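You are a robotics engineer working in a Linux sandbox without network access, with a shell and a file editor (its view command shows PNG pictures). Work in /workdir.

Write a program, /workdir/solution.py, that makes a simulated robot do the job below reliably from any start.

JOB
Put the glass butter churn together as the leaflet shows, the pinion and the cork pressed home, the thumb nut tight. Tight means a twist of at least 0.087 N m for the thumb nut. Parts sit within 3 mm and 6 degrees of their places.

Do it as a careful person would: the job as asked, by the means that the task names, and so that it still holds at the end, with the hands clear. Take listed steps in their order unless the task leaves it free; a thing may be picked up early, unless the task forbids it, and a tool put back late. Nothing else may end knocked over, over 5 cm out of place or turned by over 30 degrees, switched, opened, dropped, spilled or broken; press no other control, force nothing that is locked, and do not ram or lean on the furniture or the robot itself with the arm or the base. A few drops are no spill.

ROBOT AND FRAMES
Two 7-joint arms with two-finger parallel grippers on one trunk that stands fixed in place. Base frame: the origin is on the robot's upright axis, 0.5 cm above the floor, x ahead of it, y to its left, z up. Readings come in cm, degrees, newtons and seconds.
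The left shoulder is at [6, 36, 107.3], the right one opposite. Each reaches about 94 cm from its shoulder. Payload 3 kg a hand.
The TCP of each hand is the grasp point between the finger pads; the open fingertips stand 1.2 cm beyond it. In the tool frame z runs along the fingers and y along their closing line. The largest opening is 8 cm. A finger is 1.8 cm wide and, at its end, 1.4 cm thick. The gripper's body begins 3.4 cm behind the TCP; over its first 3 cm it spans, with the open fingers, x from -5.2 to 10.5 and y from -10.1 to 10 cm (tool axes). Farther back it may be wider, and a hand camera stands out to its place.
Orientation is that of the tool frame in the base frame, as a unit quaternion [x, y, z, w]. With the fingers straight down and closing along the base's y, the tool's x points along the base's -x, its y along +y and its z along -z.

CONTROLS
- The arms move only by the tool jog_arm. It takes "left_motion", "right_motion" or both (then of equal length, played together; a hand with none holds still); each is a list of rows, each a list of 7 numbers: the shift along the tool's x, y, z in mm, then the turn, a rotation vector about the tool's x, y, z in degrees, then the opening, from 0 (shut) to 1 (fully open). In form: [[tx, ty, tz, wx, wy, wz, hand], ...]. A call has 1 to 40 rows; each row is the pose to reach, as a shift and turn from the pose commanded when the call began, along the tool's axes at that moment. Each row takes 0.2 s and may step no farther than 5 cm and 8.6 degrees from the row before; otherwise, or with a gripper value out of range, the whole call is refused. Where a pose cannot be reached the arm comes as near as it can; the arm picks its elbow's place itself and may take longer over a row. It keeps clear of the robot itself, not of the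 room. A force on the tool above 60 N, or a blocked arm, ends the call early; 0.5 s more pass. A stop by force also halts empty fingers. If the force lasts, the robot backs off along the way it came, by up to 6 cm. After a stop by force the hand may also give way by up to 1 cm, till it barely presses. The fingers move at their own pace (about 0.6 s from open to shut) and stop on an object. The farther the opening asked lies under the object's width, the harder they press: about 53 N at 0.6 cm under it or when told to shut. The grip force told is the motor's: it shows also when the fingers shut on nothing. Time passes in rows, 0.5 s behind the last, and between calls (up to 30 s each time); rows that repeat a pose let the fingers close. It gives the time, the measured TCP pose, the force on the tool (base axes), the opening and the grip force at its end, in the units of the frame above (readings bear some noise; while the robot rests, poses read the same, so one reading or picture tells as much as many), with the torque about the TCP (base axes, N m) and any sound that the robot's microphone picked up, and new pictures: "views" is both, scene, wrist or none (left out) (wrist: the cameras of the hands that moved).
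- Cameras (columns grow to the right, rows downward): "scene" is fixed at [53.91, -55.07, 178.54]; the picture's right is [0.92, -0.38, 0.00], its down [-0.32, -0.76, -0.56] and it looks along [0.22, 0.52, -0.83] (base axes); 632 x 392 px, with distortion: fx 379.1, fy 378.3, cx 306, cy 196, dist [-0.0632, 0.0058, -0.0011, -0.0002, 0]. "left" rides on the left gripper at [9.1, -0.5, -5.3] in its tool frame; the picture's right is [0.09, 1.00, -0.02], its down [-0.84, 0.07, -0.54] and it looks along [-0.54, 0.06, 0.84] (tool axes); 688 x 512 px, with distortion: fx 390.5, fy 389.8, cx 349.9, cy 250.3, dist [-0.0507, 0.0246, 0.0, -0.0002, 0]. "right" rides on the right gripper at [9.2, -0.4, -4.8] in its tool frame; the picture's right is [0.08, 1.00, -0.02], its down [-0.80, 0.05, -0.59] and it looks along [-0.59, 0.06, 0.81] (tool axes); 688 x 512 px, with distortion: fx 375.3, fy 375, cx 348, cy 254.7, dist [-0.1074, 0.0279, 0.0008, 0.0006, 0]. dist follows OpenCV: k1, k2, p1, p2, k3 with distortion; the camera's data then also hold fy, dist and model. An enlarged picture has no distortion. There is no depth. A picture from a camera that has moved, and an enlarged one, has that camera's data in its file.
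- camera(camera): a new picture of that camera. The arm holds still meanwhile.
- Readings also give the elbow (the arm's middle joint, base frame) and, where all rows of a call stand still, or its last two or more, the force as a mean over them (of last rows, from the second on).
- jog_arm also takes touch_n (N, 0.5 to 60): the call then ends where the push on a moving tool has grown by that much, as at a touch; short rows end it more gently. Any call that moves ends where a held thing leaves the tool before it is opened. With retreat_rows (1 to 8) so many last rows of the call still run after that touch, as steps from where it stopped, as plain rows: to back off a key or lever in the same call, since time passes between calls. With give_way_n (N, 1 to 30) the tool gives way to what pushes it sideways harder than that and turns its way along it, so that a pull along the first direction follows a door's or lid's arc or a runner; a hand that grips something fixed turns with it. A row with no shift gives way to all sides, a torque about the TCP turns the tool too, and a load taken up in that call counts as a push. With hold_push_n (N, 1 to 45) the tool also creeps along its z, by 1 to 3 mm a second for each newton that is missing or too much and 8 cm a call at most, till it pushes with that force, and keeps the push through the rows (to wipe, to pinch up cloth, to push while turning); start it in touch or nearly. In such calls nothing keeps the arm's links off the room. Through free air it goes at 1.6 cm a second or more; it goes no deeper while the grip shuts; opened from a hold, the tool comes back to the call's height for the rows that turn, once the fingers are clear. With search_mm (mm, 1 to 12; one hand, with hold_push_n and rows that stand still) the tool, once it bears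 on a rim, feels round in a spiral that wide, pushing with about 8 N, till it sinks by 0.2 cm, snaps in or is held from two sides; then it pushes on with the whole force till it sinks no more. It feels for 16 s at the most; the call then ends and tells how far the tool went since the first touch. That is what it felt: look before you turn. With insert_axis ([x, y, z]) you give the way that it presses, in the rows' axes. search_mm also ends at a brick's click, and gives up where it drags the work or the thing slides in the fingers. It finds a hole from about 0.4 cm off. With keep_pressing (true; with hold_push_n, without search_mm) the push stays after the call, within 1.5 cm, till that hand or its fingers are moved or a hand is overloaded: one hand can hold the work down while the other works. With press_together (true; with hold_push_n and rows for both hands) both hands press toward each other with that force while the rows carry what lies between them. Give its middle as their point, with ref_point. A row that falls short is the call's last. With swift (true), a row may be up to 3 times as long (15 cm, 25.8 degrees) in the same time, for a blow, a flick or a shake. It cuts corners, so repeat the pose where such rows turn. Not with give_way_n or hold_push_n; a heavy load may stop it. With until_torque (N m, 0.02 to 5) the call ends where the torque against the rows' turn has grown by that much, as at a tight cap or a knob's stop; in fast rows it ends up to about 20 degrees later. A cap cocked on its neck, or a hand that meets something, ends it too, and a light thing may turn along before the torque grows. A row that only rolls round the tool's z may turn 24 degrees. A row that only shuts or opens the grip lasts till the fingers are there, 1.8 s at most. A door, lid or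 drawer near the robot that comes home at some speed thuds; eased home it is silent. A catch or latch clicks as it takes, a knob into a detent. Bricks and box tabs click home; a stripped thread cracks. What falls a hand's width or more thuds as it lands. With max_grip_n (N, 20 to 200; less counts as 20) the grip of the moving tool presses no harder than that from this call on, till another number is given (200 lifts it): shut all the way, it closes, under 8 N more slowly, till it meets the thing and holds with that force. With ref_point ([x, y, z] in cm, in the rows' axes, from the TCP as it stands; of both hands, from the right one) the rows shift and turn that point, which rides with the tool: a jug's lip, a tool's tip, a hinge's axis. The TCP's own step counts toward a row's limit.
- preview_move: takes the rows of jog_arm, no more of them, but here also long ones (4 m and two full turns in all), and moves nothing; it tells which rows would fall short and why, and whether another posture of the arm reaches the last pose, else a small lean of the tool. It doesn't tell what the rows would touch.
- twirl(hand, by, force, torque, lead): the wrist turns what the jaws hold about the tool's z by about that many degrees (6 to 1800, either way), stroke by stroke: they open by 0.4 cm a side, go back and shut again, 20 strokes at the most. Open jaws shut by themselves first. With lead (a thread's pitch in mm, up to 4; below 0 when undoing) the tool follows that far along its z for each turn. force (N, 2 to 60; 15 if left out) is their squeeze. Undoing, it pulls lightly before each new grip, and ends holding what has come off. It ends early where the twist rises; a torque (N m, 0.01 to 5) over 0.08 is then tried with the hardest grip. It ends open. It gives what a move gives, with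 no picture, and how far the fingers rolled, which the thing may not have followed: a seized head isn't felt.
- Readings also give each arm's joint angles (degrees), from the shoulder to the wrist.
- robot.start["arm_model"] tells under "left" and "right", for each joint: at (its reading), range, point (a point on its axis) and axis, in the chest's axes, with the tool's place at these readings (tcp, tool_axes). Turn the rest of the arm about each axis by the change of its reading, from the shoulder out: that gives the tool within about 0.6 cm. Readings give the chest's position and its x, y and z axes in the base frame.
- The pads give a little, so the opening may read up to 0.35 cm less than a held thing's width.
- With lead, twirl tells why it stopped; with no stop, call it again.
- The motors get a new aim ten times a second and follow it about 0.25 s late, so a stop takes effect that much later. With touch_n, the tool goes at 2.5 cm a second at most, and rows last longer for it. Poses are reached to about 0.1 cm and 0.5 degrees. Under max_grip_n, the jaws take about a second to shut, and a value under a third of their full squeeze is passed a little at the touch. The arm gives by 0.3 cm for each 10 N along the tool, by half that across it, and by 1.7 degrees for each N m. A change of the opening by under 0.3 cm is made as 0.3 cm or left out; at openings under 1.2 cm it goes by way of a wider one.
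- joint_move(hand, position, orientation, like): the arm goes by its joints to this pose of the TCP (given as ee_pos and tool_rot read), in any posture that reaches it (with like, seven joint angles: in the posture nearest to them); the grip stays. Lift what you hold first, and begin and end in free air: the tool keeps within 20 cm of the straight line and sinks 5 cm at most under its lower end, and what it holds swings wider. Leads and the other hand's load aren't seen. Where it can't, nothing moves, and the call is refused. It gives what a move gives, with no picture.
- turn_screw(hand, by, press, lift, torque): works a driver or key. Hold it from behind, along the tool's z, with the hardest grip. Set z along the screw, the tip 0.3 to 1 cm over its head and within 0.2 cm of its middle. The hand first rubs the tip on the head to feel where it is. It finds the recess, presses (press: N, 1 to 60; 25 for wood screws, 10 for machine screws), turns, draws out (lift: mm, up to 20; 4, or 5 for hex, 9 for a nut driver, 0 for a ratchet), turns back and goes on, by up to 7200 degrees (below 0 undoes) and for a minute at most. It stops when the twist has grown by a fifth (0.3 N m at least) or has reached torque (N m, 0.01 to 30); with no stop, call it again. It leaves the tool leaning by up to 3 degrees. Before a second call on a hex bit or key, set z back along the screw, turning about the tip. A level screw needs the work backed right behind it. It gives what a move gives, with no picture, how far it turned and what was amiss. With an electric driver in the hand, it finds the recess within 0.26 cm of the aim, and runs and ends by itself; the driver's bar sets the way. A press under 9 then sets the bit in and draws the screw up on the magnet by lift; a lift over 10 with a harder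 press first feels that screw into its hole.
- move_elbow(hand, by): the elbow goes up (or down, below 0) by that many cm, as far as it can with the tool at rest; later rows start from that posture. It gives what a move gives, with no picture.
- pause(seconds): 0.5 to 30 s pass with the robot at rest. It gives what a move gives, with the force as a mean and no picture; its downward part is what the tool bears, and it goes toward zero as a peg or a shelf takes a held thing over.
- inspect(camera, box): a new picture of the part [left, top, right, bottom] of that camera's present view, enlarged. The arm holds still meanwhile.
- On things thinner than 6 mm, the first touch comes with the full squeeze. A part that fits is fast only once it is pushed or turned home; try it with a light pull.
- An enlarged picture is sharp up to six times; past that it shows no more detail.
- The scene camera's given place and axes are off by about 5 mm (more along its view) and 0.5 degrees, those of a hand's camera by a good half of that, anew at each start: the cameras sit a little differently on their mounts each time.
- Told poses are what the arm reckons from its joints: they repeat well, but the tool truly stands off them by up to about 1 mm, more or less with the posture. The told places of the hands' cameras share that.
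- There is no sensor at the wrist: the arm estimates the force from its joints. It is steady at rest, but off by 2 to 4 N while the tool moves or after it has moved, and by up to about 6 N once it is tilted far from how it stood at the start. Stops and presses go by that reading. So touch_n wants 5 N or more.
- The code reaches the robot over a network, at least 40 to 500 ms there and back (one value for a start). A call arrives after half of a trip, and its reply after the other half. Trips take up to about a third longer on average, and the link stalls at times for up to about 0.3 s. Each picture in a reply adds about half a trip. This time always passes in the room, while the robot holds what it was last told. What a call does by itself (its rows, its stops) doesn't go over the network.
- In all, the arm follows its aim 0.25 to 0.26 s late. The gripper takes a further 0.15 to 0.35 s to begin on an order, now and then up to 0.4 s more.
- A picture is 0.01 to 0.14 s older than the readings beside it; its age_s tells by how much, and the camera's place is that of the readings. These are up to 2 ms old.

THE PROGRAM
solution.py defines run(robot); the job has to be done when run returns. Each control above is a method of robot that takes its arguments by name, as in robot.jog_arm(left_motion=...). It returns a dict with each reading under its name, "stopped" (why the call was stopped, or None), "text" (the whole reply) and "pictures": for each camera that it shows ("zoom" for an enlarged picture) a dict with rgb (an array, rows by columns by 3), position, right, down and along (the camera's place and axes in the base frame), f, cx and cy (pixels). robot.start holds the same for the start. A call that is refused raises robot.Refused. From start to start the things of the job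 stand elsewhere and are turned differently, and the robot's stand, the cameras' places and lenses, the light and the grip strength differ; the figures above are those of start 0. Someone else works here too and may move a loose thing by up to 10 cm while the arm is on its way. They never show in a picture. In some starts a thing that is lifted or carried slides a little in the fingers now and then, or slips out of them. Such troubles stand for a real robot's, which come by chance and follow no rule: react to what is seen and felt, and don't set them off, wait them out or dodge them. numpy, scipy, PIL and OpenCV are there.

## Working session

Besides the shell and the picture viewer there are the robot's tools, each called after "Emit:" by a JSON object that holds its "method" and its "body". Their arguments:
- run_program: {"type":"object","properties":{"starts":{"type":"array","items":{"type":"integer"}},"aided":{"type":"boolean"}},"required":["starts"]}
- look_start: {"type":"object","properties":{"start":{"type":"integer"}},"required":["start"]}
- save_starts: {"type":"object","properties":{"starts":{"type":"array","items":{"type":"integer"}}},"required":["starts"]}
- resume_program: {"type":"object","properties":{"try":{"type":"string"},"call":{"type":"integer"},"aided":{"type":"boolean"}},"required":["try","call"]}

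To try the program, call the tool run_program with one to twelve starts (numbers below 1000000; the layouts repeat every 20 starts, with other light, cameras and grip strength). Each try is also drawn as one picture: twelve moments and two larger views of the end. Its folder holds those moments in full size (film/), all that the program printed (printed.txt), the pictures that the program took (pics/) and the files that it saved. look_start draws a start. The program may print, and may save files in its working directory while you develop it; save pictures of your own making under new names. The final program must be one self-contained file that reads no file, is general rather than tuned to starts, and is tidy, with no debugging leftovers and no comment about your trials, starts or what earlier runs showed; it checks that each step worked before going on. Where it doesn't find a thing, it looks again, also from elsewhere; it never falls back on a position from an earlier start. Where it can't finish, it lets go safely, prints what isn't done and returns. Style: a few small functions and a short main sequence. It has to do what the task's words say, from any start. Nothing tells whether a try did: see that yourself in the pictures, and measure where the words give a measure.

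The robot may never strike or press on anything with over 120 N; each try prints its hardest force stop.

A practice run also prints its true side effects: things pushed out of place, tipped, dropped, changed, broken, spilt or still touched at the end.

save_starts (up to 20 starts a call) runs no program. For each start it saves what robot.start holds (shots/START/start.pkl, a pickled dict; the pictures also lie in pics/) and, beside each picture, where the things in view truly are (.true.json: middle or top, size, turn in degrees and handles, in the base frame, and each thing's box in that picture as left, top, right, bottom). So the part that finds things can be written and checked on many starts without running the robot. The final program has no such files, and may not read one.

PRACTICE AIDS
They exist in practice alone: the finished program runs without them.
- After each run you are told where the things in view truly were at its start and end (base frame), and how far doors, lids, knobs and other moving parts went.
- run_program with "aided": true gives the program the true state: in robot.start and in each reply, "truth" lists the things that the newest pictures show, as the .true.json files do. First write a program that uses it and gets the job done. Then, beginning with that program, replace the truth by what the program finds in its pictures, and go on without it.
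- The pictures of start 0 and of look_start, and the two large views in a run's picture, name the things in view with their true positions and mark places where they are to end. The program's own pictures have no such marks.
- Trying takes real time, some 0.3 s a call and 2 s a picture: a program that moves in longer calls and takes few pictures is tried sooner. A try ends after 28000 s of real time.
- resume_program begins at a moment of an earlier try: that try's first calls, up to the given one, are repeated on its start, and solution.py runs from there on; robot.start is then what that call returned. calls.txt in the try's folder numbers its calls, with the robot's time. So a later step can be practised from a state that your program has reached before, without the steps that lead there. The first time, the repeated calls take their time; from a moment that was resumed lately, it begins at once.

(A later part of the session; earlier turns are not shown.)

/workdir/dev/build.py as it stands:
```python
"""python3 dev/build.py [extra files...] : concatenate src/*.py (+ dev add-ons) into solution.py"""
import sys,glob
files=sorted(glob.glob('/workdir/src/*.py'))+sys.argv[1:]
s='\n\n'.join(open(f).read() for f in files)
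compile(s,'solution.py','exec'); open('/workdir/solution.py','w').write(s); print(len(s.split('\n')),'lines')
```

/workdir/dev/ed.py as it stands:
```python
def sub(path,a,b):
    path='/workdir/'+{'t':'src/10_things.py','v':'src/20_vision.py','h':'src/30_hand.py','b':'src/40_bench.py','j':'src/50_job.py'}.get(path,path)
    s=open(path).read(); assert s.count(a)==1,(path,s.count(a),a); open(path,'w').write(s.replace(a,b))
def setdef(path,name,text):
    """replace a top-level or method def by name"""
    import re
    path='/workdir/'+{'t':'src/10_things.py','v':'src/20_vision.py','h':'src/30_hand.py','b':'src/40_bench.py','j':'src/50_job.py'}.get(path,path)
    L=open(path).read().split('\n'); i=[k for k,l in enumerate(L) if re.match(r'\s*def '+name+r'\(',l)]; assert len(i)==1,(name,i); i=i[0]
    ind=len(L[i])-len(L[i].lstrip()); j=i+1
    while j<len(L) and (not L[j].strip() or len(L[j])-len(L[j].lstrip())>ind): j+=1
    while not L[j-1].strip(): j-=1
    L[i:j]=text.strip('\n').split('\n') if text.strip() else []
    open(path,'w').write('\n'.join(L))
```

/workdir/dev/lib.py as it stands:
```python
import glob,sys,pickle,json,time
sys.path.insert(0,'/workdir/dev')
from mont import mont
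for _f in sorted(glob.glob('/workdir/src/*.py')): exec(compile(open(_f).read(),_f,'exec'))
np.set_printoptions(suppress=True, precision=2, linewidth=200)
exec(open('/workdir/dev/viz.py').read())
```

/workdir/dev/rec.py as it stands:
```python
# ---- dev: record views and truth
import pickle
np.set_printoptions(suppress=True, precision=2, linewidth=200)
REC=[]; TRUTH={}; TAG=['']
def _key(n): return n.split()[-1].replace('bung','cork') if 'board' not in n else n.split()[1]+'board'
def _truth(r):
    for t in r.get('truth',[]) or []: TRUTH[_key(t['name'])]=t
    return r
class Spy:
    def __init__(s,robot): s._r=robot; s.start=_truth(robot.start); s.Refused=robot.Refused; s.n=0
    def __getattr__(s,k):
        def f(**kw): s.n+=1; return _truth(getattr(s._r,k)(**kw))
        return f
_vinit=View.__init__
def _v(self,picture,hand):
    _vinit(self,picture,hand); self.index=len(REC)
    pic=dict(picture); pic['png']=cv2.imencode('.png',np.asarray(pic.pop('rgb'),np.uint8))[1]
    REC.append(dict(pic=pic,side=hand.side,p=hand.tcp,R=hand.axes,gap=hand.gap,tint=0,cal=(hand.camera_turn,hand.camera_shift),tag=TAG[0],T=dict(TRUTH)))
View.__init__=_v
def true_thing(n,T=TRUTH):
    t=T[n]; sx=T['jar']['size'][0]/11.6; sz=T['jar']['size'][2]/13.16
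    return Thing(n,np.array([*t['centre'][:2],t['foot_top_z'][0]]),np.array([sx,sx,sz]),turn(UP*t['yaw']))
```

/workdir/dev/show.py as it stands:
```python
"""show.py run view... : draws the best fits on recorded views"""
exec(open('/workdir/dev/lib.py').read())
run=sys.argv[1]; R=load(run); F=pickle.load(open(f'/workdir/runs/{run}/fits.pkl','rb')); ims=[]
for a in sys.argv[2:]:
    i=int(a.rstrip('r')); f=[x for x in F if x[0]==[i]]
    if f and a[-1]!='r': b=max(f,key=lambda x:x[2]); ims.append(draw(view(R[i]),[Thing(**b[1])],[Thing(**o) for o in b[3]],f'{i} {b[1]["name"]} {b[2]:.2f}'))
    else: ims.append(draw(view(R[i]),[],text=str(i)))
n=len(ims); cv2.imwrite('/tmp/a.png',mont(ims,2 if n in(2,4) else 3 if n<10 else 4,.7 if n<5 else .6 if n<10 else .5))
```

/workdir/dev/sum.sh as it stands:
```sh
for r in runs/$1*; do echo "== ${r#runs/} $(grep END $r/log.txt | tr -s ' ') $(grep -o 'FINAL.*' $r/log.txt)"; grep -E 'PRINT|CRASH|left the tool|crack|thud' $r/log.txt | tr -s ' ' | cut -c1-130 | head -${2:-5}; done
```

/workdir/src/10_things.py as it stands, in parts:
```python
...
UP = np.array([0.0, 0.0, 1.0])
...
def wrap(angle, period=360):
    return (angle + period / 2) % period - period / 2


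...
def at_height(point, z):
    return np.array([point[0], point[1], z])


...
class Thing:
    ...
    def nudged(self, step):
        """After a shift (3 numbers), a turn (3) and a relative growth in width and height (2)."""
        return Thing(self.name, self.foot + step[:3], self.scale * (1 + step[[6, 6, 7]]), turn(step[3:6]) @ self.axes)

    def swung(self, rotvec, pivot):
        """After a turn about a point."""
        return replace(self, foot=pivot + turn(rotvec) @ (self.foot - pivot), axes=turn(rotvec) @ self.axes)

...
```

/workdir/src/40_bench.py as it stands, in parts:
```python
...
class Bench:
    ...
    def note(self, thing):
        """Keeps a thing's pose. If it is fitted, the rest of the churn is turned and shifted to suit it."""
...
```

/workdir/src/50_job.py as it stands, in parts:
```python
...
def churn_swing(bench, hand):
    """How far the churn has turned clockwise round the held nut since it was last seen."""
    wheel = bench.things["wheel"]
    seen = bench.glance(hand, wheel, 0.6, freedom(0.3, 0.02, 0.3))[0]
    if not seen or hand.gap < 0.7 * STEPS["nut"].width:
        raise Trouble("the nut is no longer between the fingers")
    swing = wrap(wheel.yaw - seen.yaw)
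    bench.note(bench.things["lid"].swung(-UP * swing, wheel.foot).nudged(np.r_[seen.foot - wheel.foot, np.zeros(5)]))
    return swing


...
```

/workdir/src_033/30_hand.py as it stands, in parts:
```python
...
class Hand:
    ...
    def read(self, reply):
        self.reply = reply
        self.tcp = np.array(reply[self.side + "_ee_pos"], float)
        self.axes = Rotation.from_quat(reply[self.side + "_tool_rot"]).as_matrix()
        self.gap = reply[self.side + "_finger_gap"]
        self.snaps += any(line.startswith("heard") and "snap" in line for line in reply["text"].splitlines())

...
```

```bash
cd /workdir && grep -A45 "screwed 2455" runs/035_start58/log.txt | tail -45 | grep -v "jog\|rest_at" | tr -s ' ' | cut -c1-140 | head -40; grep -B3 "no longer" runs/035_start58/log.txt | tr -s ' ' | cut -c1-140
```

```text
1024 #619 glance wheel[74.94 13.6 97.89] y-8 t1.2 ERR[-0.06 0. -0.11] y0 t0 v165 (wheel q0.83)
1024 #619 churn_swing 0.31 screwed 2517 tw -0.21 gap 2.06
1026 #621 glance wheel[74.96 13.51 97.89] y-18 t1.1 ERR[-0.14 0.01 -0.11] y0 t0 v166 (wheel q0.88)
1026 #621 churn_swing 9.94 screwed 2517 tw -0.04 gap 2.06
1029 #623 glance wheel[74.94 13.5 97.88] y-30 t1.2 ERR[-0.06 0. -0.12] y0 t0 v167 (wheel q0.88)
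1029 #623 churn_swing 12.26 screwed 2517 tw 0.08 gap 2.06
1038 #629 glance v168 (pinion q0.15) true [71.3, 14.7, 98.9] t0
1038 #629 PRINT trouble: the pinion is not where it was
1038 #629 > recover pinion
1038 #629 > scan pinion
1040 #632 glance pinion[71.31 14.62 98.02] y5 t0.0 ERR[ 0.01 -0.08 0.02] y91 t0 v170 (pinion q0.91)
1040 #632 > screw_nut 
1043 #634 glance v171 (pinion q0.08) true [71.3, 14.7, 98.9] t0
1043 #634 PRINT trouble: the pinion is not where it was
1043 #634 > recover pinion
1043 #634 > scan pinion
1046 #637 glance v173 (pinion q0.14) true [71.3, 14.7, 98.9] t0
1046 #638 glance v174 (pinion q0.34) true [71.3, 14.7, 98.9] t0
1046 #639 glance v175 (pinion q0.14) true [71.3, 14.7, 98.9] t0
1050 #642 glance v177 (pinion q0.20) true [71.3, 14.7, 98.9] t0
1050 #643 glance v178 (pinion q0.25) true [71.3, 14.7, 98.9] t0
1054 #646 glance v180 (pinion q0.17) true [71.3, 14.7, 98.9] t0
1054 #647 glance v181 (pinion q0.26) true [71.3, 14.7, 98.9] t0
1054 #648 glance v182 (pinion q0.29) true [71.3, 14.7, 98.9] t0
1060 #651 glance v184 (pinion q0.28) true [71.3, 14.7, 98.9] t0
1064 #654 glance pinion[71.33 14.6 97.98] y4 t0.0 ERR[ 0.03 -0.1 -0.02] y90 t0 v186 (pinion q0.94)
1064 #654 > screw_nut 
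1067 #656 glance v187 (pinion q0.08) true [71.3, 14.7, 98.9] t0
1067 #656 PRINT trouble: the pinion is not where it was
1067 #656 > recover pinion
1067 #656 > scan pinion
1069 #659 glance v189 (pinion q0.14) true [71.3, 14.7, 98.9] t0
1069 #660 glance v190 (pinion q0.36) true [71.3, 14.7, 98.9] t0
1073 #663 glance v192 (pinion q0.21) true [71.3, 14.7, 98.9] t0
1073 #664 glance v193 (pinion q0.36) true [71.3, 14.7, 98.9] t0
1077 #667 glance v195 (pinion q0.07) true [71.3, 14.7, 98.9] t0
1077 #668 glance v196 (pinion q0.33) true [71.3, 14.7, 98.9] t0
1077 #669 glance v197 (pinion q0.35) true [71.3, 14.7, 98.9] t0
1082 #672 glance v199 (pinion q0.27) true [71.3, 14.7, 98.9] t0
1086 #675 glance pinion[71.32 14.57 98.08] y4 t0.0 ERR[ 0.02 -0.13 0.08] y90 t0 v201 (pinion q0.96)
1100 #685 settle 0.07 1
1106 #688 jog {'hold_push_n'} None [ 75.05 13.32 102.6 ] f [0.3, 0.0, 22.6] gap 0.0
1106 #689 glance wheel[75.11 13.4 97.88] y-43 t1.1 ERR[-0.09 -0. -0.12] y0 t0 v205 (wheel q0.83)
1106 #689 PRINT trouble: the nut is no longer between the fingers
--
1136 #704 settle 0.07 0
1144 #708 jog {'hold_push_n'} None [ 74.76 13.17 102.61] f [-0.1, 0.4, 24.2] gap 0.0
1144 #709 glance wheel[74.83 13.25 97.91] y-55 t1.0 ERR[-0.07 0.05 -0.09] y-0 t0 v209 (wheel q0.84)
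1144 #709 PRINT trouble: the nut is no longer between the fingers
--
1170 #724 settle 0.07 0
1176 #727 jog {'hold_push_n'} None [ 74.58 12.85 102.6 ] f [0.1, 1.6, 24.6] gap 0.0
1176 #728 glance wheel[74.6 12.88 97.9 ] y-67 t0.9 ERR[-0.1 0.08 -0.1 ] y0 t0 v213 (wheel q0.82)
1176 #728 PRINT trouble: the nut is no longer between the fingers
--
1205 #745 settle 0.07 2
1211 #748 jog {'hold_push_n'} None [ 74.6 12.94 102.6 ] f [0.7, 1.1, 25.6] gap 0.0
1211 #749 glance wheel[74.56 12.91 97.91] y-79 t1.0 ERR[-0.04 0.11 -0.09] y0 t0 v217 (wheel q0.79)
1211 #749 PRINT trouble: the nut is no longer between the fingers
1211 #749 PRINT Stopped, because the nut is no longer between the fingers. Not done: screw, cork.
```

```bash
cd /workdir && python3 - <<'E'
exec(open('dev/ed.py').read())
sub('j','''    swing = wrap(wheel.yaw - seen.yaw)
    bench.note(bench.things["lid"].swung(-UP * swing, wheel.foot).nudged(np.r_[seen.foot - wheel.foot, np.zeros(5)]))
''','''    swing = wrap(wheel.yaw - seen.yaw)
    lid = bench.things["lid"].swung(-UP * swing, wheel.foot)
    bench.note(replace(lid, foot=lid.foot + at_height(seen.foot - wheel.foot, 0)))
''')
E
python3 dev/show.py 035_start58 168 171 172r 176r
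```

```text
(no output)
```

View /tmp/a.png

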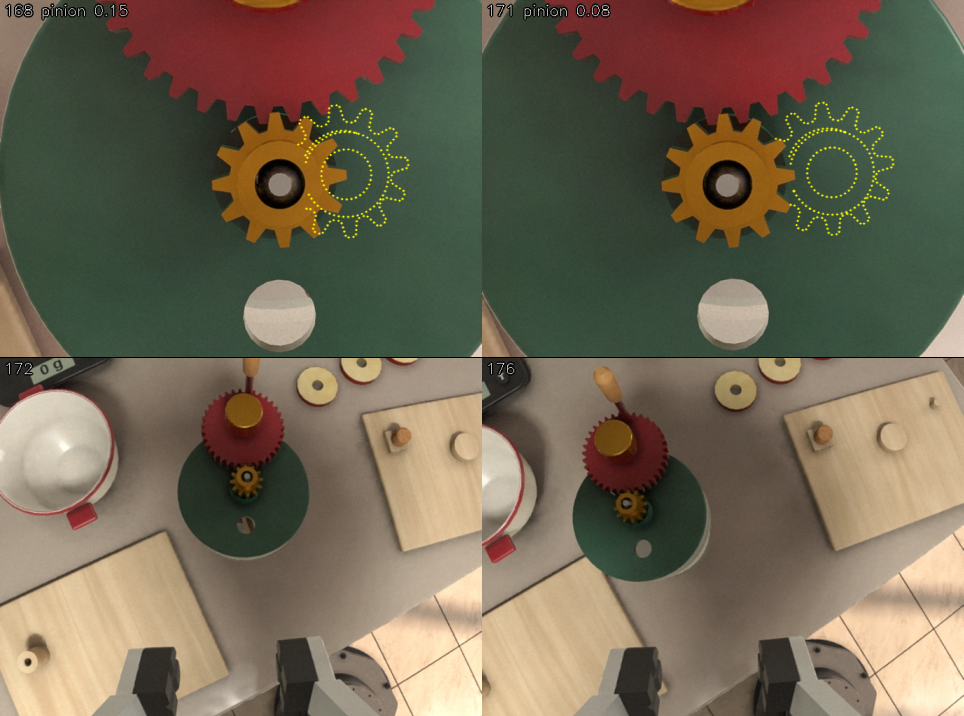

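```bash
cd /workdir && python3 dev/build.py dev/rec.py dev/log.py; rm -rf runs/00*/pics runs/01[0-8]*/pics runs/02[0-9]*/pics; du -sh runs
```

```text
1344 lines
4.6G	runs
```

Emit:
{"method": "run_program", "body": {"starts": [74,76,77,78,79,80,81,82,84,85,86,87], "aided": true}}

```text
start 74: the program ran to its end; ended at 737 s after 539 calls; force stops 0; side effects: none; picture: runs/036_start74/film.png
truly, at the start (base frame, cm): butter churn jar middle [62.2, 7.8, 90.8], turned -133.0 degrees; churn paddle middle [68.1, 40.0, 93.2], turned -91.0 degrees; churn lid middle [66.2, 23.5, 88.4], turned -167.0 degrees; crank wheel middle [63.2, -19.4, 89.6], turned 144.0 degrees; steel washer middle [65.3, -28.0, 86.8], turned -6.0 degrees; cork bung middle [67.0, -10.4, 86.9], turned -130.0 degrees; brass pinion middle [56.5, -9.7, 86.6], turned -172.0 degrees; thumb nut middle [56.2, -29.3, 86.5], turned -111.0 degrees; churn lid board middle [67.6, 31.2, 86.4], turned -89.0 degrees; churn gear board middle [61.5, -19.2, 85.7], turned -96.0 degrees; apple ring middle [80.5, -24.2, 85.1], turned 174.0 degrees; apple ring middle [80.8, -17.0, 85.2], turned -6.0 degrees; breakfast bowl middle [86.9, 21.0, 88.0], turned -6.0 degrees; apple ring middle [81.0, -9.9, 85.1], turned -6.0 degrees; fruit dryer top tray middle [99.6, -19.4, 102.1], slid to 0.0 (shut 0.0, open 15.6); fruit dryer heat dial middle [91.6, -18.6, 88.0], turned to 0.0 degrees (shut 0.0, open 210.0)
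truly, at the end (base frame, cm): butter churn jar middle [62.4, 9.6, 90.8], turned -149.0 degrees; churn paddle middle [62.5, 9.6, 93.2], turned -140.0 degrees; churn lid middle [62.4, 9.6, 98.6], turned -21.0 degrees; crank wheel middle [66.3, 8.1, 101.8], turned -16.0 degrees; cork bung middle [59.8, 10.6, 97.8], turned -172.0 degrees; brass pinion middle [62.5, 9.6, 99.7], turned -179.0 degrees; thumb nut middle [66.2, 8.1, 101.2], turned 154.0 degrees; churn gear board middle [61.5, -19.2, 85.7], turned -96.0 degrees; churn lid board middle [67.7, 31.2, 86.4], turned -89.0 degrees; apple ring middle [80.5, -24.2, 85.1], turned 174.0 degrees; lettuce heart middle [88.7, 49.5, 87.4], turned -4.0 degrees; apple ring middle [80.8, -17.0, 85.2], turned -6.0 degrees; lettuce heart middle [89.3, 57.2, 87.6], turned -6.0 degrees; salad tray middle [89.3, 54.1, 85.5], turned -96.0 degrees; apple ring middle [81.0, -9.9, 85.1], turned -6.0 degrees; fruit dryer heat dial middle [91.6, -18.6, 88.0], turned to 0.0 degrees (shut 0.0, open 210.0)
truly, parts that move: fruit dryer top tray slides from 0 (shut) to 156 (open) mm: 0 at the start, 0 to 0 on the way, 0 at the end; fruit dryer heat dial turns from 0 (shut) to 210 (open) degrees: 0 at the start, 0 to 0 on the way, 0 at the end; kitchen scale tare button slides from 0 (shut) to 2 (open) mm: -0 at the start, -0 to -0 on the way, -0 at the end; fruit dryer middle tray slides from 0 (shut) to 156 (open) mm: 0 at the start, 0 to 0 on the way, 0 at the end; fruit dryer bottom tray slides from 0 (shut) to 156 (open) mm: 0 at the start, 0 to 0 on the way, 0 at the end

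start 76: the program ran to its end; ended at 763 s after 551 calls; force stops 0; side effects: none; picture: runs/036_start76/film.png
truly, at the start (base frame, cm): butter churn jar middle [67.9, -10.9, 101.8], turned -161.0 degrees; churn paddle middle [73.4, 20.7, 104.7], turned -81.0 degrees; churn lid middle [65.8, 8.5, 99.0], turned -146.0 degrees; crank wheel middle [68.8, -34.2, 100.4], turned 158.0 degrees; steel washer middle [73.1, -42.5, 97.1], turned 8.0 degrees; cork bung middle [70.3, -24.2, 97.3], turned 8.0 degrees; brass pinion middle [62.1, -25.7, 96.8], turned 168.0 degrees; thumb nut middle [64.0, -45.5, 96.8], turned 84.0 degrees; churn gear board middle [67.0, -34.6, 95.9], turned -82.0 degrees; churn lid board middle [70.0, 13.9, 96.6], turned -101.0 degrees
truly, at the end (base frame, cm): butter churn jar middle [67.6, -9.6, 101.8], turned -174.0 degrees; churn paddle middle [67.6, -9.6, 104.7], turned -120.0 degrees; churn lid middle [67.6, -9.6, 111.0], turned -1.0 degrees; crank wheel middle [71.8, -9.6, 114.7], turned -3.0 degrees; cork bung middle [64.6, -9.5, 110.1], turned -28.0 degrees; brass pinion middle [67.6, -9.6, 112.3], turned 167.0 degrees; thumb nut middle [71.8, -9.6, 114.0], turned 71.0 degrees; churn gear board middle [67.0, -34.6, 95.9], turned -82.0 degrees; apple ring middle [84.6, -37.2, 95.2], turned -7.0 degrees; apple ring middle [84.3, -45.1, 95.1], turned -7.0 degrees; apple ring middle [85.0, -29.4, 95.1], turned -7.0 degrees; churn lid board middle [70.0, 13.9, 96.6], turned -101.0 degrees; lettuce heart middle [95.7, 44.5, 97.7], turned -7.0 degrees; fruit dryer heat dial middle [96.0, -39.1, 98.0], turned to 0.0 degrees (shut 0.0, open 210.0)
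truly, parts that move: kitchen scale tare button slides from 0 (shut) to 2 (open) mm: -0 at the start, -0 to -0 on the way, -0 at the end; larder cupboard drawer slides from 0 (shut) to 627 (open) mm: 0 at the start, 0 to 0 on the way, 0 at the end; fruit dryer heat dial turns from 0 (shut) to 210 (open) degrees: 0 at the start, 0 to 0 on the way, 0 at the end; fruit dryer top tray slides from 0 (shut) to 180 (open) mm: 0 at the start, 0 to 0 on the way, 0 at the end; fruit dryer middle tray slides from 0 (shut) to 180 (open) mm: 0 at the start, 0 to 0 on the way, 0 at the end; fruit dryer bottom tray slides from 0 (shut) to 180 (open) mm: 0 at the start, 0 to 0 on the way, 0 at the end

start 77: the program ran to its end; ended at 720 s after 527 calls; force stops 0; side effects: none; picture: runs/036_start77/film.png
truly, at the start (base frame, cm): butter churn jar middle [65.4, 3.4, 100.5], turned 19.0 degrees; churn paddle middle [72.6, 30.9, 103.4], turned -76.0 degrees; churn lid middle [67.1, 18.2, 97.6], turned -130.0 degrees; crank wheel middle [64.8, -24.0, 99.1], turned 145.0 degrees; steel washer middle [67.0, -33.1, 95.8], turned -5.0 degrees; cork bung middle [68.7, -14.6, 95.9], turned -5.0 degrees; brass pinion middle [57.9, -14.0, 95.5], turned -114.0 degrees; thumb nut middle [58.7, -32.3, 95.4], turned -41.0 degrees; churn lid board middle [70.0, 23.7, 95.3], turned -96.0 degrees; churn gear board middle [62.9, -23.9, 94.5], turned -95.0 degrees; breakfast bowl middle [91.8, 21.1, 97.0], turned -6.0 degrees
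truly, at the end (base frame, cm): butter churn jar middle [65.3, 4.1, 100.5], turned 13.0 degrees; churn paddle middle [65.3, 4.1, 103.4], turned -107.0 degrees; churn lid middle [65.3, 4.0, 109.8], turned -16.0 degrees; crank wheel middle [69.5, 2.8, 113.6], turned -5.0 degrees; cork bung middle [62.5, 4.8, 108.9], turned -35.0 degrees; brass pinion middle [65.3, 4.0, 111.2], turned -105.0 degrees; thumb nut middle [69.3, 2.8, 112.9], turned 92.0 degrees; churn gear board middle [63.2, -23.8, 94.5], turned -95.0 degrees; churn lid board middle [70.0, 23.8, 95.3], turned -96.0 degrees; apple ring middle [84.4, -28.2, 93.7], turned -6.0 degrees; apple ring middle [84.7, -20.4, 93.8], turned -6.0 degrees; lettuce heart middle [94.1, 51.9, 96.2], turned -5.0 degrees; apple ring middle [85.0, -12.6, 93.8], turned -6.0 degrees
truly, parts that move: kitchen scale tare button slides from 0 (shut) to 2 (open) mm: -0 at the start, -0 to -0 on the way, -0 at the end; larder cupboard drawer slides from 0 (shut) to 622 (open) mm: 0 at the start, 0 to 0 on the way, 0 at the end; fruit dryer heat dial turns from 0 (shut) to 210 (open) degrees: 0 at the start, 0 to 0 on the way, 0 at the end; fruit dryer top tray slides from 0 (shut) to 172 (open) mm: 0 at the start, 0 to 0 on the way, 0 at the end; fruit dryer bottom tray slides from 0 (shut) to 172 (open) mm: 0 at the start, 0 to 0 on the way, 0 at the end; fruit dryer middle tray slides from 0 (shut) to 172 (open) mm: 0 at the start, 0 to 0 on the way, 0 at the end

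start 78: the program ran to its end; ended at 163 s after 157 calls; force stops 0; side effects: none; picture: runs/036_start78/film.png
truly, at the start (base frame, cm): butter churn jar middle [70.9, 13.2, 89.8], turned -119.0 degrees; churn paddle middle [63.6, 42.6, 92.2], turned 121.0 degrees; churn lid middle [63.5, 31.9, 87.3], turned -25.0 degrees; crank wheel middle [69.5, -15.0, 88.5], turned 143.0 degrees; steel washer middle [71.2, -23.2, 85.7], turned -7.0 degrees; cork bung middle [73.3, -6.6, 85.8], turned 155.0 degrees; brass pinion middle [63.4, -8.0, 85.4], turned -75.0 degrees; thumb nut middle [62.1, -21.2, 85.4], turned -131.0 degrees; churn gear board middle [67.8, -14.8, 84.6], turned -97.0 degrees; churn lid board middle [63.4, 34.7, 85.3], turned -86.0 degrees; apple ring middle [84.8, -7.3, 84.0], turned 6.0 degrees; apple ring middle [85.9, -14.3, 84.0], turned 6.0 degrees; breakfast bowl middle [83.4, 30.5, 87.2], turned 6.0 degrees; apple ring middle [83.6, -0.4, 84.0], turned -174.0 degrees
truly, at the end (base frame, cm): butter churn jar middle [64.8, 15.2, 89.8], turned -123.0 degrees; churn paddle middle [64.7, 42.1, 88.2], turned 96.0 degrees; churn lid middle [63.5, 31.9, 87.3], turned -25.0 degrees; crank wheel middle [69.5, -15.0, 88.5], turned 143.0 degrees; steel washer middle [71.2, -23.2, 85.7], turned -7.0 degrees; cork bung middle [73.3, -6.6, 85.8], turned 155.0 degrees; brass pinion middle [63.4, -8.0, 85.4], turned -75.0 degrees; thumb nut middle [62.1, -21.2, 85.4], turned -131.0 degrees; churn lid board middle [63.4, 34.7, 85.3], turned -86.0 degrees; lettuce heart middle [79.6, 58.3, 86.0], turned 5.0 degrees; lettuce heart middle [78.8, 66.3, 86.2], turned 5.0 degrees; salad tray middle [79.3, 62.8, 84.4], turned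 -84.0 degrees; breakfast bowl middle [83.4, 30.5, 87.2], turned 6.0 degrees; churn gear board middle [67.8, -14.8, 84.6], turned -97.0 degrees
truly, parts that move: kitchen scale tare button slides from 0 (shut) to 2 (open) mm: -0 at the start, -0 to -0 on the way, -0 at the end; salad spinner crank turns from 0 (shut) to 360 (open) degrees: -0 at the start, -0 to -0 on the way, -0 at the end; fruit dryer top tray slides from 0 (shut) to 154 (open) mm: 0 at the start, 0 to 0 on the way, 0 at the end; fruit dryer heat dial turns from 0 (shut) to 210 (open) degrees: 0 at the start, 0 to 0 on the way, 0 at the end; larder cupboard drawer slides from 0 (shut) to 559 (open) mm: 0 at the start, 0 to 0 on the way, 0 at the end; salad spinner lid turns from 0 (shut) to 96 (open) degrees: -0 at the start, -0 to -0 on the way, -0 at the end

start 79: the program ran to its end; ended at 908 s after 535 calls; force stops 0; side effects: none; picture: runs/036_start79/film.png
truly, at the start (base frame, cm): butter churn jar middle [70.1, -0.8, 98.4], turned 146.0 degrees; churn paddle middle [75.5, 37.7, 101.0], turned -63.0 degrees; churn lid middle [71.3, 20.2, 95.6], turned 64.0 degrees; crank wheel middle [76.0, -28.1, 97.0], turned 150.0 degrees; steel washer middle [79.3, -37.6, 93.9], turned 0.0 degrees; cork bung middle [79.4, -17.5, 94.0], turned 78.0 degrees; brass pinion middle [69.3, -16.4, 93.6], turned -24.0 degrees; thumb nut middle [68.4, -35.5, 93.6], turned -90.0 degrees; churn gear board middle [74.0, -28.1, 92.7], turned -90.0 degrees; churn lid board middle [73.7, 28.2, 93.4], turned -99.0 degrees
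truly, at the end (base frame, cm): butter churn jar middle [69.6, 1.6, 98.4], turned 136.0 degrees; churn paddle middle [69.6, 1.6, 101.0], turned -105.0 degrees; churn lid middle [69.6, 1.6, 107.0], turned -7.0 degrees; crank wheel middle [74.3, 1.1, 110.6], turned 0.0 degrees; cork bung middle [66.5, 2.0, 106.2], turned 61.0 degrees; brass pinion middle [69.6, 1.6, 108.3], turned -22.0 degrees; thumb nut middle [74.1, 1.1, 109.9], turned -135.0 degrees; churn gear board middle [74.0, -28.1, 92.7], turned -90.0 degrees; churn lid board middle [73.7, 28.2, 93.4], turned -99.0 degrees; apple ring middle [91.3, -31.1, 92.0], turned -2.0 degrees; apple ring middle [91.1, -23.4, 92.0], turned -2.0 degrees; lettuce heart middle [95.1, 48.7, 94.4], turned 0.0 degrees
truly, parts that move: kitchen scale tare button slides from 0 (shut) to 2 (open) mm: -0 at the start, -0 to -0 on the way, -0 at the end; larder cupboard drawer slides from 0 (shut) to 615 (open) mm: 0 at the start, 0 to 0 on the way, 0 at the end; fruit dryer heat dial turns from 0 (shut) to 210 (open) degrees: 0 at the start, 0 to 0 on the way, 0 at the end; fruit dryer bottom tray slides from 0 (shut) to 173 (open) mm: 0 at the start, 0 to 0 on the way, 0 at the end; fruit dryer middle tray slides from 0 (shut) to 173 (open) mm: 0 at the start, 0 to 0 on the way, 0 at the end; fruit dryer top tray slides from 0 (shut) to 173 (open) mm: 0 at the start, 0 to 0 on the way, 0 at the end

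start 80: the program ran to its end; ended at 946 s after 531 calls; force stops 0; side effects: none; picture: runs/036_start80/film.png
truly, at the start (base frame, cm): butter churn jar middle [74.2, -1.8, 89.0], turned -174.0 degrees; churn paddle middle [72.4, 32.0, 91.3], turned 119.0 degrees; churn lid middle [69.7, 22.2, 86.6], turned 137.0 degrees; crank wheel middle [72.2, -27.2, 87.8], turned 147.0 degrees; steel washer middle [74.5, -35.5, 85.1], turned -3.0 degrees; cork bung middle [75.5, -18.4, 85.2], turned -125.0 degrees; brass pinion middle [65.4, -16.7, 84.9], turned 60.0 degrees; thumb nut middle [64.6, -35.7, 84.8], turned 95.0 degrees; churn lid board middle [69.3, 26.1, 84.7], turned -86.0 degrees; churn gear board middle [70.5, -27.1, 84.1], turned -93.0 degrees
truly, at the end (base frame, cm): butter churn jar middle [74.0, -0.5, 89.0], turned 174.0 degrees; churn paddle middle [74.0, -0.6, 91.3], turned 82.0 degrees; churn lid middle [74.1, -0.6, 96.5], turned -1.0 degrees; crank wheel middle [78.1, -0.7, 99.6], turned 2.0 degrees; cork bung middle [71.4, -0.6, 95.8], turned -144.0 degrees; brass pinion middle [74.1, -0.6, 97.6], turned 56.0 degrees; thumb nut middle [78.0, -0.7, 99.0], turned 38.0 degrees; churn gear board middle [70.5, -27.1, 84.1], turned -93.0 degrees; churn lid board middle [69.3, 26.1, 84.7], turned -86.0 degrees; lettuce heart middle [87.2, 51.2, 86.0], turned 1.0 degrees; lettuce heart middle [87.5, 43.6, 85.8], turned 3.0 degrees; salad tray middle [87.5, 48.3, 83.9], turned -89.0 degrees; apple ring middle [88.6, -28.9, 83.5], turned 1.0 degrees; apple ring middle [87.9, -21.9, 83.5], turned 1.0 degrees; apple ring middle [87.3, -15.0, 83.5], turned 1.0 degrees
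truly, parts that move: linen unit top drawer slides from 0 (shut) to 558 (open) mm: 0 at the start, 0 to 0 on the way, 0 at the end; kitchen scale tare button slides from 0 (shut) to 2 (open) mm: -0 at the start, -0 to -0 on the way, -0 at the end; salad spinner crank turns from 0 (shut) to 360 (open) degrees: -0 at the start, -0 to -0 on the way, -0 at the end; fruit dryer heat dial turns from 0 (shut) to 210 (open) degrees: 0 at the start, 0 to 0 on the way, 0 at the end; fruit dryer top tray slides from 0 (shut) to 165 (open) mm: 0 at the start, 0 to 0 on the way, 0 at the end; larder cupboard drawer slides from 0 (shut) to 558 (open) mm: 0 at the start, 0 to 0 on the way, 0 at the end; fruit dryer bottom tray slides from 0 (shut) to 165 (open) mm: 0 at the start, 0 to 0 on the way, 0 at the end; fruit dryer middle tray slides from 0 (shut) to 165 (open) mm: 0 at the start, 0 to 0 on the way, 0 at the end

start 81: the program ran to its end; ended at 777 s after 546 calls; force stops 0; side effects: none; picture: runs/036_start81/film.png
truly, at the start (base frame, cm): butter churn jar middle [72.4, -10.7, 103.5], turned 59.0 degrees; churn paddle middle [74.7, 30.7, 106.3], turned 137.0 degrees; churn lid middle [69.2, 15.9, 100.6], turned 177.0 degrees; crank wheel middle [70.7, -38.3, 102.1], turned 142.0 degrees; steel washer middle [72.6, -47.9, 98.8], turned -8.0 degrees; cork bung middle [75.2, -28.7, 98.9], turned 153.0 degrees; brass pinion middle [65.3, -30.1, 98.5], turned -171.0 degrees; thumb nut middle [63.2, -48.0, 98.4], turned -80.0 degrees; churn lid board middle [70.4, 23.6, 98.3], turned -93.0 degrees; churn gear board middle [68.7, -38.1, 97.5], turned -98.0 degrees
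truly, at the end (base frame, cm): butter churn jar middle [72.0, -8.6, 103.5], turned 38.0 degrees; churn paddle middle [72.0, -8.6, 106.3], turned 84.0 degrees; churn lid middle [72.1, -8.5, 112.6], turned -13.0 degrees; crank wheel middle [76.5, -9.5, 116.3], turned -6.0 degrees; cork bung middle [69.1, -7.8, 111.7], turned 136.0 degrees; brass pinion middle [72.0, -8.5, 113.9], turned 148.0 degrees; thumb nut middle [76.4, -9.5, 115.6], turned -53.0 degrees; churn gear board middle [68.8, -38.1, 97.5], turned -98.0 degrees; churn lid board middle [70.4, 23.6, 98.3], turned -93.0 degrees; apple ring middle [88.4, -33.9, 96.8], turned -4.0 degrees; apple ring middle [88.3, -42.0, 96.8], turned -4.0 degrees; apple ring middle [88.2, -24.3, 96.8], turned -27.0 degrees; lettuce heart middle [96.2, 50.4, 99.7], turned -5.0 degrees; lettuce heart middle [95.7, 41.8, 99.4], turned -3.0 degrees
truly, parts that move: linen unit top drawer slides from 0 (shut) to 647 (open) mm: 0 at the start, 0 to 0 on the way, 0 at the end; larder cupboard drawer slides from 0 (shut) to 647 (open) mm: 0 at the start, 0 to 0 on the way, 0 at the end; fruit dryer heat dial turns from 0 (shut) to 210 (open) degrees: 0 at the start, 0 to 0 on the way, 0 at the end; fruit dryer bottom tray slides from 0 (shut) to 176 (open) mm: 0 at the start, 0 to 0 on the way, 0 at the end; fruit dryer top tray slides from 0 (shut) to 176 (open) mm: 0 at the start, 0 to 0 on the way, 0 at the end; fruit dryer middle tray slides from 0 (shut) to 176 (open) mm: 0 at the start, 0 to 0 on the way, 0 at the end

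start 82: the program ran to its end; ended at 904 s after 563 calls; force stops 0; side effects: none; picture: runs/036_start82/film.png
truly, at the start (base frame, cm): butter churn jar middle [70.9, -4.0, 103.2], turned 153.0 degrees; churn paddle middle [77.5, 30.5, 106.1], turned -87.0 degrees; churn lid middle [71.7, 17.0, 100.2], turned -3.0 degrees; crank wheel middle [72.1, -28.7, 101.7], turned 153.0 degrees; steel washer middle [76.2, -38.7, 98.2], turned 3.0 degrees; cork bung middle [75.0, -17.2, 98.4], turned -167.0 degrees; brass pinion middle [63.4, -16.2, 97.9], turned 35.0 degrees; thumb nut middle [66.1, -36.0, 97.9], turned 50.0 degrees; churn lid board middle [72.5, 24.6, 97.7], turned -102.0 degrees; churn gear board middle [69.9, -28.8, 96.9], turned -87.0 degrees
truly, at the end (base frame, cm): butter churn jar middle [70.5, -2.5, 103.2], turned 139.0 degrees; churn paddle middle [70.5, -2.5, 106.1], turned -126.0 degrees; churn lid middle [70.5, -2.4, 112.8], turned -2.0 degrees; crank wheel middle [75.5, -2.5, 116.7], turned 5.0 degrees; cork bung middle [67.1, -2.2, 111.8], turned 151.0 degrees; brass pinion middle [70.5, -2.5, 114.2], turned 34.0 degrees; thumb nut middle [75.4, -2.6, 115.9], turned 172.0 degrees; churn gear board middle [69.9, -28.8, 96.9], turned -87.0 degrees; churn lid board middle [72.5, 24.6, 97.7], turned -102.0 degrees; apple ring middle [88.4, -35.1, 96.2], turned -4.0 degrees; apple ring middle [88.4, -27.0, 96.1], turned 176.0 degrees; apple ring middle [88.3, -19.0, 96.1], turned -4.0 degrees; lettuce heart middle [94.7, 48.1, 98.7], turned -2.0 degrees; lettuce heart middle [95.1, 57.5, 98.9], turned -4.0 degrees
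truly, parts that move: linen unit top drawer slides from 0 (shut) to 644 (open) mm: 0 at the start, 0 to 0 on the way, 0 at the end; larder cupboard drawer slides from 0 (shut) to 644 (open) mm: 0 at the start, 0 to 0 on the way, 0 at the end; fruit dryer heat dial turns from 0 (shut) to 210 (open) degrees: 0 at the start, 0 to 0 on the way, 0 at the end; fruit dryer top tray slides from 0 (shut) to 191 (open) mm: 0 at the start, 0 to 0 on the way, 0 at the end; fruit dryer middle tray slides from 0 (shut) to 191 (open) mm: 0 at the start, 0 to 0 on the way, 0 at the end; fruit dryer bottom tray slides from 0 (shut) to 191 (open) mm: 0 at the start, 0 to 0 on the way, 0 at the end

start 84: the program ran to its end; ended at 226 s after 171 calls; force stops 0; side effects: none; picture: runs/036_start84/film.png
truly, at the start (base frame, cm): butter churn jar middle [73.7, 1.4, 91.0], turned -18.0 degrees; churn paddle middle [72.2, 28.6, 93.7], turned 87.0 degrees; churn lid middle [68.4, 17.0, 88.4], turned -150.0 degrees; crank wheel middle [73.2, -22.8, 89.7], turned 145.0 degrees; steel washer middle [75.3, -31.2, 86.7], turned -5.0 degrees; cork bung middle [76.7, -14.0, 86.8], turned 43.0 degrees; brass pinion middle [66.3, -12.2, 86.4], turned 133.0 degrees; thumb nut middle [67.5, -28.6, 86.4], turned -39.0 degrees; churn lid board middle [70.5, 24.6, 86.2], turned -93.0 degrees; churn gear board middle [71.4, -22.7, 85.5], turned -95.0 degrees
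truly, at the end (base frame, cm): butter churn jar middle [73.6, 1.4, 91.0], turned -18.0 degrees; churn paddle middle [73.7, 1.4, 93.7], turned 62.0 degrees; churn lid middle [73.7, 1.3, 99.5], turned 4.0 degrees; crank wheel middle [73.2, -22.8, 89.7], turned 145.0 degrees; steel washer middle [75.3, -31.2, 86.7], turned -5.0 degrees; cork bung middle [76.7, -14.0, 86.8], turned 43.0 degrees; brass pinion middle [73.7, 1.4, 100.9], turned 142.0 degrees; thumb nut middle [67.5, -28.6, 86.4], turned -39.0 degrees; churn gear board middle [71.5, -22.7, 85.5], turned -95.0 degrees; churn lid board middle [70.5, 24.6, 86.2], turned -93.0 degrees; lettuce heart middle [90.8, 47.6, 86.9], turned 0.0 degrees; lettuce heart middle [90.7, 55.1, 87.1], turned 0.0 degrees; salad tray middle [90.8, 52.0, 85.3], turned -90.0 degrees; apple ring middle [90.0, -26.0, 84.9], turned 0.0 degrees; apple ring middle [89.5, -19.0, 84.9], turned 0.0 degrees
truly, parts that move: linen unit top drawer slides from 0 (shut) to 564 (open) mm: 0 at the start, 0 to 0 on the way, 0 at the end; kitchen scale tare button slides from 0 (shut) to 2 (open) mm: -0 at the start, -0 to -0 on the way, -0 at the end; larder cupboard drawer slides from 0 (shut) to 564 (open) mm: 0 at the start, 0 to 0 on the way, 0 at the end; fruit dryer top tray slides from 0 (shut) to 161 (open) mm: 0 at the start, 0 to 0 on the way, 0 at the end; fruit dryer heat dial turns from 0 (shut) to 210 (open) degrees: 0 at the start, 0 to 0 on the way, 0 at the end

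start 85: the program ran to its end; ended at 821 s after 560 calls; force stops 0; side effects: none; picture: runs/036_start85/film.png
truly, at the start (base frame, cm): butter churn jar middle [70.0, 9.9, 103.2], turned -34.0 degrees; churn paddle middle [69.8, 50.1, 106.1], turned -3.0 degrees; churn lid middle [65.9, 32.8, 100.3], turned -1.0 degrees; crank wheel middle [69.5, -19.2, 101.8], turned 153.0 degrees; steel washer middle [73.6, -29.0, 98.5], turned 3.0 degrees; cork bung middle [72.4, -7.9, 98.6], turned -25.0 degrees; brass pinion middle [60.7, -9.3, 98.2], turned -42.0 degrees; thumb nut middle [64.7, -28.3, 98.1], turned 134.0 degrees; churn lid board middle [67.5, 40.0, 98.0], turned -93.0 degrees; breakfast bowl middle [89.2, 31.3, 99.7], turned 3.0 degrees; churn gear board middle [67.4, -19.3, 97.2], turned -87.0 degrees
truly, at the end (base frame, cm): butter churn jar middle [69.8, 11.5, 103.2], turned -44.0 degrees; churn paddle middle [69.8, 11.6, 106.1], turned -47.0 degrees; churn lid middle [69.8, 11.7, 112.5], turned -19.0 degrees; crank wheel middle [74.4, 10.0, 116.3], turned -11.0 degrees; cork bung middle [66.6, 12.8, 111.6], turned -65.0 degrees; brass pinion middle [69.8, 11.6, 113.8], turned -42.0 degrees; thumb nut middle [74.3, 10.1, 115.5], turned -149.0 degrees; churn lid board middle [67.5, 40.0, 98.0], turned -93.0 degrees; churn gear board middle [67.4, -19.3, 97.2], turned -87.0 degrees; lettuce heart middle [86.4, 62.9, 98.9], turned 4.0 degrees; breakfast bowl middle [89.2, 31.3, 99.7], turned 3.0 degrees; salad tray middle [86.3, 68.5, 97.0], turned -87.0 degrees; lettuce heart middle [85.9, 72.3, 99.2], turned 2.0 degrees; apple ring middle [89.7, -19.8, 96.5], turned 3.0 degrees
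truly, parts that move: kitchen scale tare button slides from 0 (shut) to 2 (open) mm: -0 at the start, -0 to -0 on the way, -0 at the end; salad spinner crank turns from 0 (shut) to 360 (open) degrees: -0 at the start, -0 to -0 on the way, -0 at the end; larder cupboard drawer slides from 0 (shut) to 639 (open) mm: 0 at the start, 0 to 0 on the way, 0 at the end; fruit dryer heat dial turns from 0 (shut) to 210 (open) degrees: 0 at the start, 0 to 0 on the way, 0 at the end; fruit dryer middle tray slides from 0 (shut) to 193 (open) mm: 0 at the start, 0 to 0 on the way, 0 at the end; fruit dryer bottom tray slides from 0 (shut) to 193 (open) mm: 0 at the start, 0 to 0 on the way, 0 at the end; fruit dryer top tray slides from 0 (shut) to 193 (open) mm: 0 at the start, 0 to 0 on the way, 0 at the end

start 86: the program ran to its end; ended at 858 s after 660 calls; force stops 0; side effects: none; picture: runs/036_start86/film.png
truly, at the start (base frame, cm): butter churn jar middle [74.3, 11.4, 93.2], turned -127.0 degrees; churn paddle middle [72.3, 38.0, 95.5], turned -106.0 degrees; churn lid middle [67.7, 27.0, 90.8], turned 50.0 degrees; crank wheel middle [73.4, -14.7, 92.0], turned 165.0 degrees; steel washer middle [78.4, -22.0, 89.3], turned 15.0 degrees; cork bung middle [73.8, -5.0, 89.4], turned 15.0 degrees; brass pinion middle [65.6, -7.0, 89.0], turned 74.0 degrees; thumb nut middle [67.6, -24.3, 89.0], turned -151.0 degrees; churn lid board middle [68.8, 31.1, 88.9], turned -90.0 degrees; churn gear board middle [71.7, -15.2, 88.2], turned -75.0 degrees; breakfast bowl middle [88.8, 26.0, 91.0], turned 2.0 degrees
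truly, at the end (base frame, cm): butter churn jar middle [74.0, 13.0, 93.2], turned -135.0 degrees; churn paddle middle [74.0, 13.0, 95.5], turned -134.0 degrees; churn lid middle [73.9, 13.0, 100.8], turned -10.0 degrees; crank wheel middle [78.1, 12.3, 104.0], turned -9.0 degrees; cork bung middle [71.2, 13.6, 100.1], turned -18.0 degrees; brass pinion middle [74.0, 13.0, 101.9], turned 76.0 degrees; thumb nut middle [77.9, 12.3, 103.3], turned 161.0 degrees; churn lid board middle [68.8, 31.1, 88.9], turned -90.0 degrees; churn gear board middle [71.7, -15.2, 88.2], turned -75.0 degrees; lettuce heart middle [86.9, 55.2, 89.9], turned 3.0 degrees; lettuce heart middle [86.6, 62.5, 90.2], turned 1.0 degrees; salad tray middle [86.9, 59.7, 88.1], turned -88.0 degrees; apple ring middle [88.3, -20.2, 87.6], turned 2.0 degrees; breakfast bowl middle [88.8, 26.0, 91.0], turned 2.0 degrees
truly, parts that move: linen unit top drawer slides from 0 (shut) to 578 (open) mm: 0 at the start, 0 to 0 on the way, 0 at the end; kitchen scale tare button slides from 0 (shut) to 2 (open) mm: -0 at the start, -0 to -0 on the way, -0 at the end; salad spinner crank turns from 0 (shut) to 360 (open) degrees: -0 at the start, -0 to -0 on the way, -0 at the end; fruit dryer heat dial turns from 0 (shut) to 210 (open) degrees: 0 at the start, 0 to 0 on the way, 0 at the end; fruit dryer top tray slides from 0 (shut) to 165 (open) mm: 0 at the start, 0 to 0 on the way, 0 at the end; larder cupboard drawer slides from 0 (shut) to 578 (open) mm: 0 at the start, 0 to 0 on the way, 0 at the end; fruit dryer middle tray slides from 0 (shut) to 165 (open) mm: 0 at the start, 0 to 0 on the way, 0 at the end; fruit dryer bottom tray slides from 0 (shut) to 165 (open) mm: 0 at the start, 0 to 0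 on the way, 0 at the end

start 87: the program ran to its end; ended at 196 s after 205 calls; force stops 0; side effects: none; picture: runs/036_start87/film.png
truly, at the start (base frame, cm): butter churn jar middle [72.3, 1.1, 93.3], turned 23.0 degrees; churn paddle middle [71.8, 36.4, 96.0], turned -74.0 degrees; churn lid middle [66.6, 23.2, 90.7], turned 20.0 degrees; crank wheel middle [69.5, -22.4, 92.0], turned 150.0 degrees; steel washer middle [72.5, -30.9, 88.9], turned 0.0 degrees; cork bung middle [72.4, -13.0, 89.1], turned 36.0 degrees; brass pinion middle [61.8, -13.0, 88.7], turned 116.0 degrees; thumb nut middle [62.5, -32.5, 88.6], turned -176.0 degrees; churn gear board middle [67.7, -22.4, 87.8], turned -90.0 degrees; churn lid board middle [69.4, 29.5, 88.5], turned -94.0 degrees
truly, at the end (base frame, cm): butter churn jar middle [72.3, 1.1, 93.3], turned 23.0 degrees; churn paddle middle [73.9, 1.0, 95.0], turned -121.0 degrees; churn lid middle [66.6, 23.2, 90.7], turned 20.0 degrees; crank wheel middle [69.5, -22.4, 92.0], turned 150.0 degrees; steel washer middle [72.5, -30.9, 88.9], turned 0.0 degrees; cork bung middle [72.4, -13.0, 89.1], turned 36.0 degrees; brass pinion middle [61.8, -13.0, 88.7], turned 116.0 degrees; thumb nut middle [62.5, -32.5, 88.6], turned -176.0 degrees; churn gear board middle [67.7, -22.4, 87.8], turned -90.0 degrees; churn lid board middle [69.4, 29.5, 88.5], turned -94.0 degrees; lettuce heart middle [90.0, 48.2, 89.2], turned -3.0 degrees; apple ring middle [85.2, -26.3, 87.1], turned -3.0 degrees; lettuce heart middle [90.3, 55.9, 89.4], turned -3.0 degrees; salad tray middle [90.3, 52.7, 87.5], turned -93.0 degrees; apple ring middle [85.1, -19.2, 87.1], turned -3.0 degrees
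truly, parts that move: linen unit top drawer slides from 0 (shut) to 573 (open) mm: 0 at the start, 0 to 0 on the way, 0 at the end; fruit dryer top tray slides from 0 (shut) to 169 (open) mm: 0 at the start, 0 to 0 on the way, 0 at the end; fruit dryer heat dial turns from 0 (shut) to 210 (open) degrees: 0 at the start, 0 to 0 on the way, 0 at the end; larder cupboard drawer slides from 0 (shut) to 573 (open) mm: 0 at the start, 0 to 0 on the way, 0 at the end; fruit dryer middle tray slides from 0 (shut) to 169 (open) mm: 0 at the start, 0 to 0 on the way, 0 at the end; kitchen scale tare button slides from 0 (shut) to 2 (open) mm: -0 at the start, -0 to -0 on the way, -0 at the end
```

```bash
cd /workdir; bash dev/sum.sh 036 5
```

```text
== 036_start74  735 #539 END cpu 29 pics 125 FINAL pad 0.1/-0.0/0 lid 0.0/-0.0/0 pin 0.1/-0.1/0 whe 0.2/-0.0/0 was 0.1/-0.0/0 nut 0.1/+0.1/0 cor 0.0/-0.0/0
== 036_start76  757 #551 END cpu 30 pics 134 FINAL pad 0.0/-0.1/0 lid 0.0/-0.1/0 pin 0.0/-0.1/0 whe 0.1/+0.1/0 was 0.1/+0.1/0 nut 0.1/+0.1/0 cor 0.1/+0.0/0
== 036_start77  719 #527 END cpu 26 pics 111 FINAL pad 0.0/+0.0/0 lid 0.1/-0.1/0 pin 0.0/-0.0/0 whe 0.2/+0.0/0 was 0.1/-0.0/0 nut 0.1/+0.0/0 cor 0.0/+0.0/0
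== 036_start78  162 #157 END cpu 30 pics 91 FINAL pad 26.9/-1.8/81 lid 16.8/-10.5/0 pin 39.9/-3.0/0 whe 45.4/-2.0/0 was 53.7/-3.2/0 nut 51.7/-4.4/0 cor 41.4/-0.6/0
 36 #33 PRINT trouble: the paddle is not where it was
 87 #76 PRINT trouble: the jar is not where it was
 107 #89 PRINT trouble: the paddle is not where it was
 155 #154 PRINT Stopped, because could not find the paddle. Not done: paddle, lid, pinion, wheel, washer, nut, screw, cork.
== 036_start79  900 #535 END cpu 31 pics 137 FINAL pad 0.0/-0.0/0 lid 0.0/-0.1/0 pin 0.0/-0.0/0 whe 0.2/+0.0/0 was 0.1/-0.0/0 nut 0.1/+0.1/0 cor 0.1/-0.0/0
== 036_start80  940 #531 END cpu 33 pics 133 FINAL pad 0.1/+0.0/0 lid 0.1/-0.0/0 pin 0.0/-0.1/0 whe 0.1/-0.1/0 was 0.1/-0.0/0 nut 0.0/+0.0/0 cor 0.0/+0.0/0
 398 #237 PRINT trouble: the nut is not where it was
== 036_start81  772 #546 END cpu 30 pics 132 FINAL pad 0.0/-0.1/0 lid 0.1/-0.1/0 pin 0.1/-0.1/0 whe 0.1/+0.1/0 was 0.1/+0.1/0 nut 0.0/+0.0/0 cor 0.0/+0.0/0
== 036_start82  897 #563 END cpu 32 pics 141 FINAL pad 0.0/-0.0/0 lid 0.1/-0.1/0 pin 0.1/-0.1/0 whe 0.1/+0.1/0 was 0.1/+0.0/0 nut 0.0/+0.1/0 cor 0.1/+0.1/1
== 036_start84  224 #171 END cpu 11 pics 44 FINAL pad 0.1/+0.0/0 lid 0.1/+0.0/0 pin 0.1/-0.0/0 whe 24.8/-13.3/0 was 32.9/-14.6/0 nut 31.8/-15.9/0 cor 16.2/-11.9/0
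 213 #163 PRINT Stopped, because the pinion does not snap home. Not done: pinion, wheel, washer, nut, screw, cork.
== 036_start85  819 #560 END cpu 32 pics 139 FINAL pad 0.1/+0.0/0 lid 0.2/+0.0/0 pin 0.1/-0.1/0 whe 0.2/+0.0/0 was 0.1/+0.0/0 nut 0.1/+0.1/0 cor 0.0/+0.0/0
== 036_start86  857 #660 END cpu 39 pics 174 FINAL pad 0.0/+0.0/0 lid 0.1/-0.0/0 pin 0.1/-0.1/0 whe 0.2/+0.0/0 was 0.0/-0.1/0 nut 0.0/+0.0/0 cor 0.1/-0.0/1
== 036_start87  195 #205 END cpu 40 pics 119 FINAL pad 1.6/-1.9/29 lid 22.8/-11.2/0 pin 36.5/-3.2/0 whe 47.0/-2.1/0 was 55.5/-3.4/0 nut 57.6/-4.7/0 cor 36.2/-0.7/0
 129 #111 PRINT trouble: the paddle is not where it was
 189 #202 PRINT Stopped, because could not find the paddle. Not done: paddle, lid, pinion, wheel, washer, nut, screw, cork.
```

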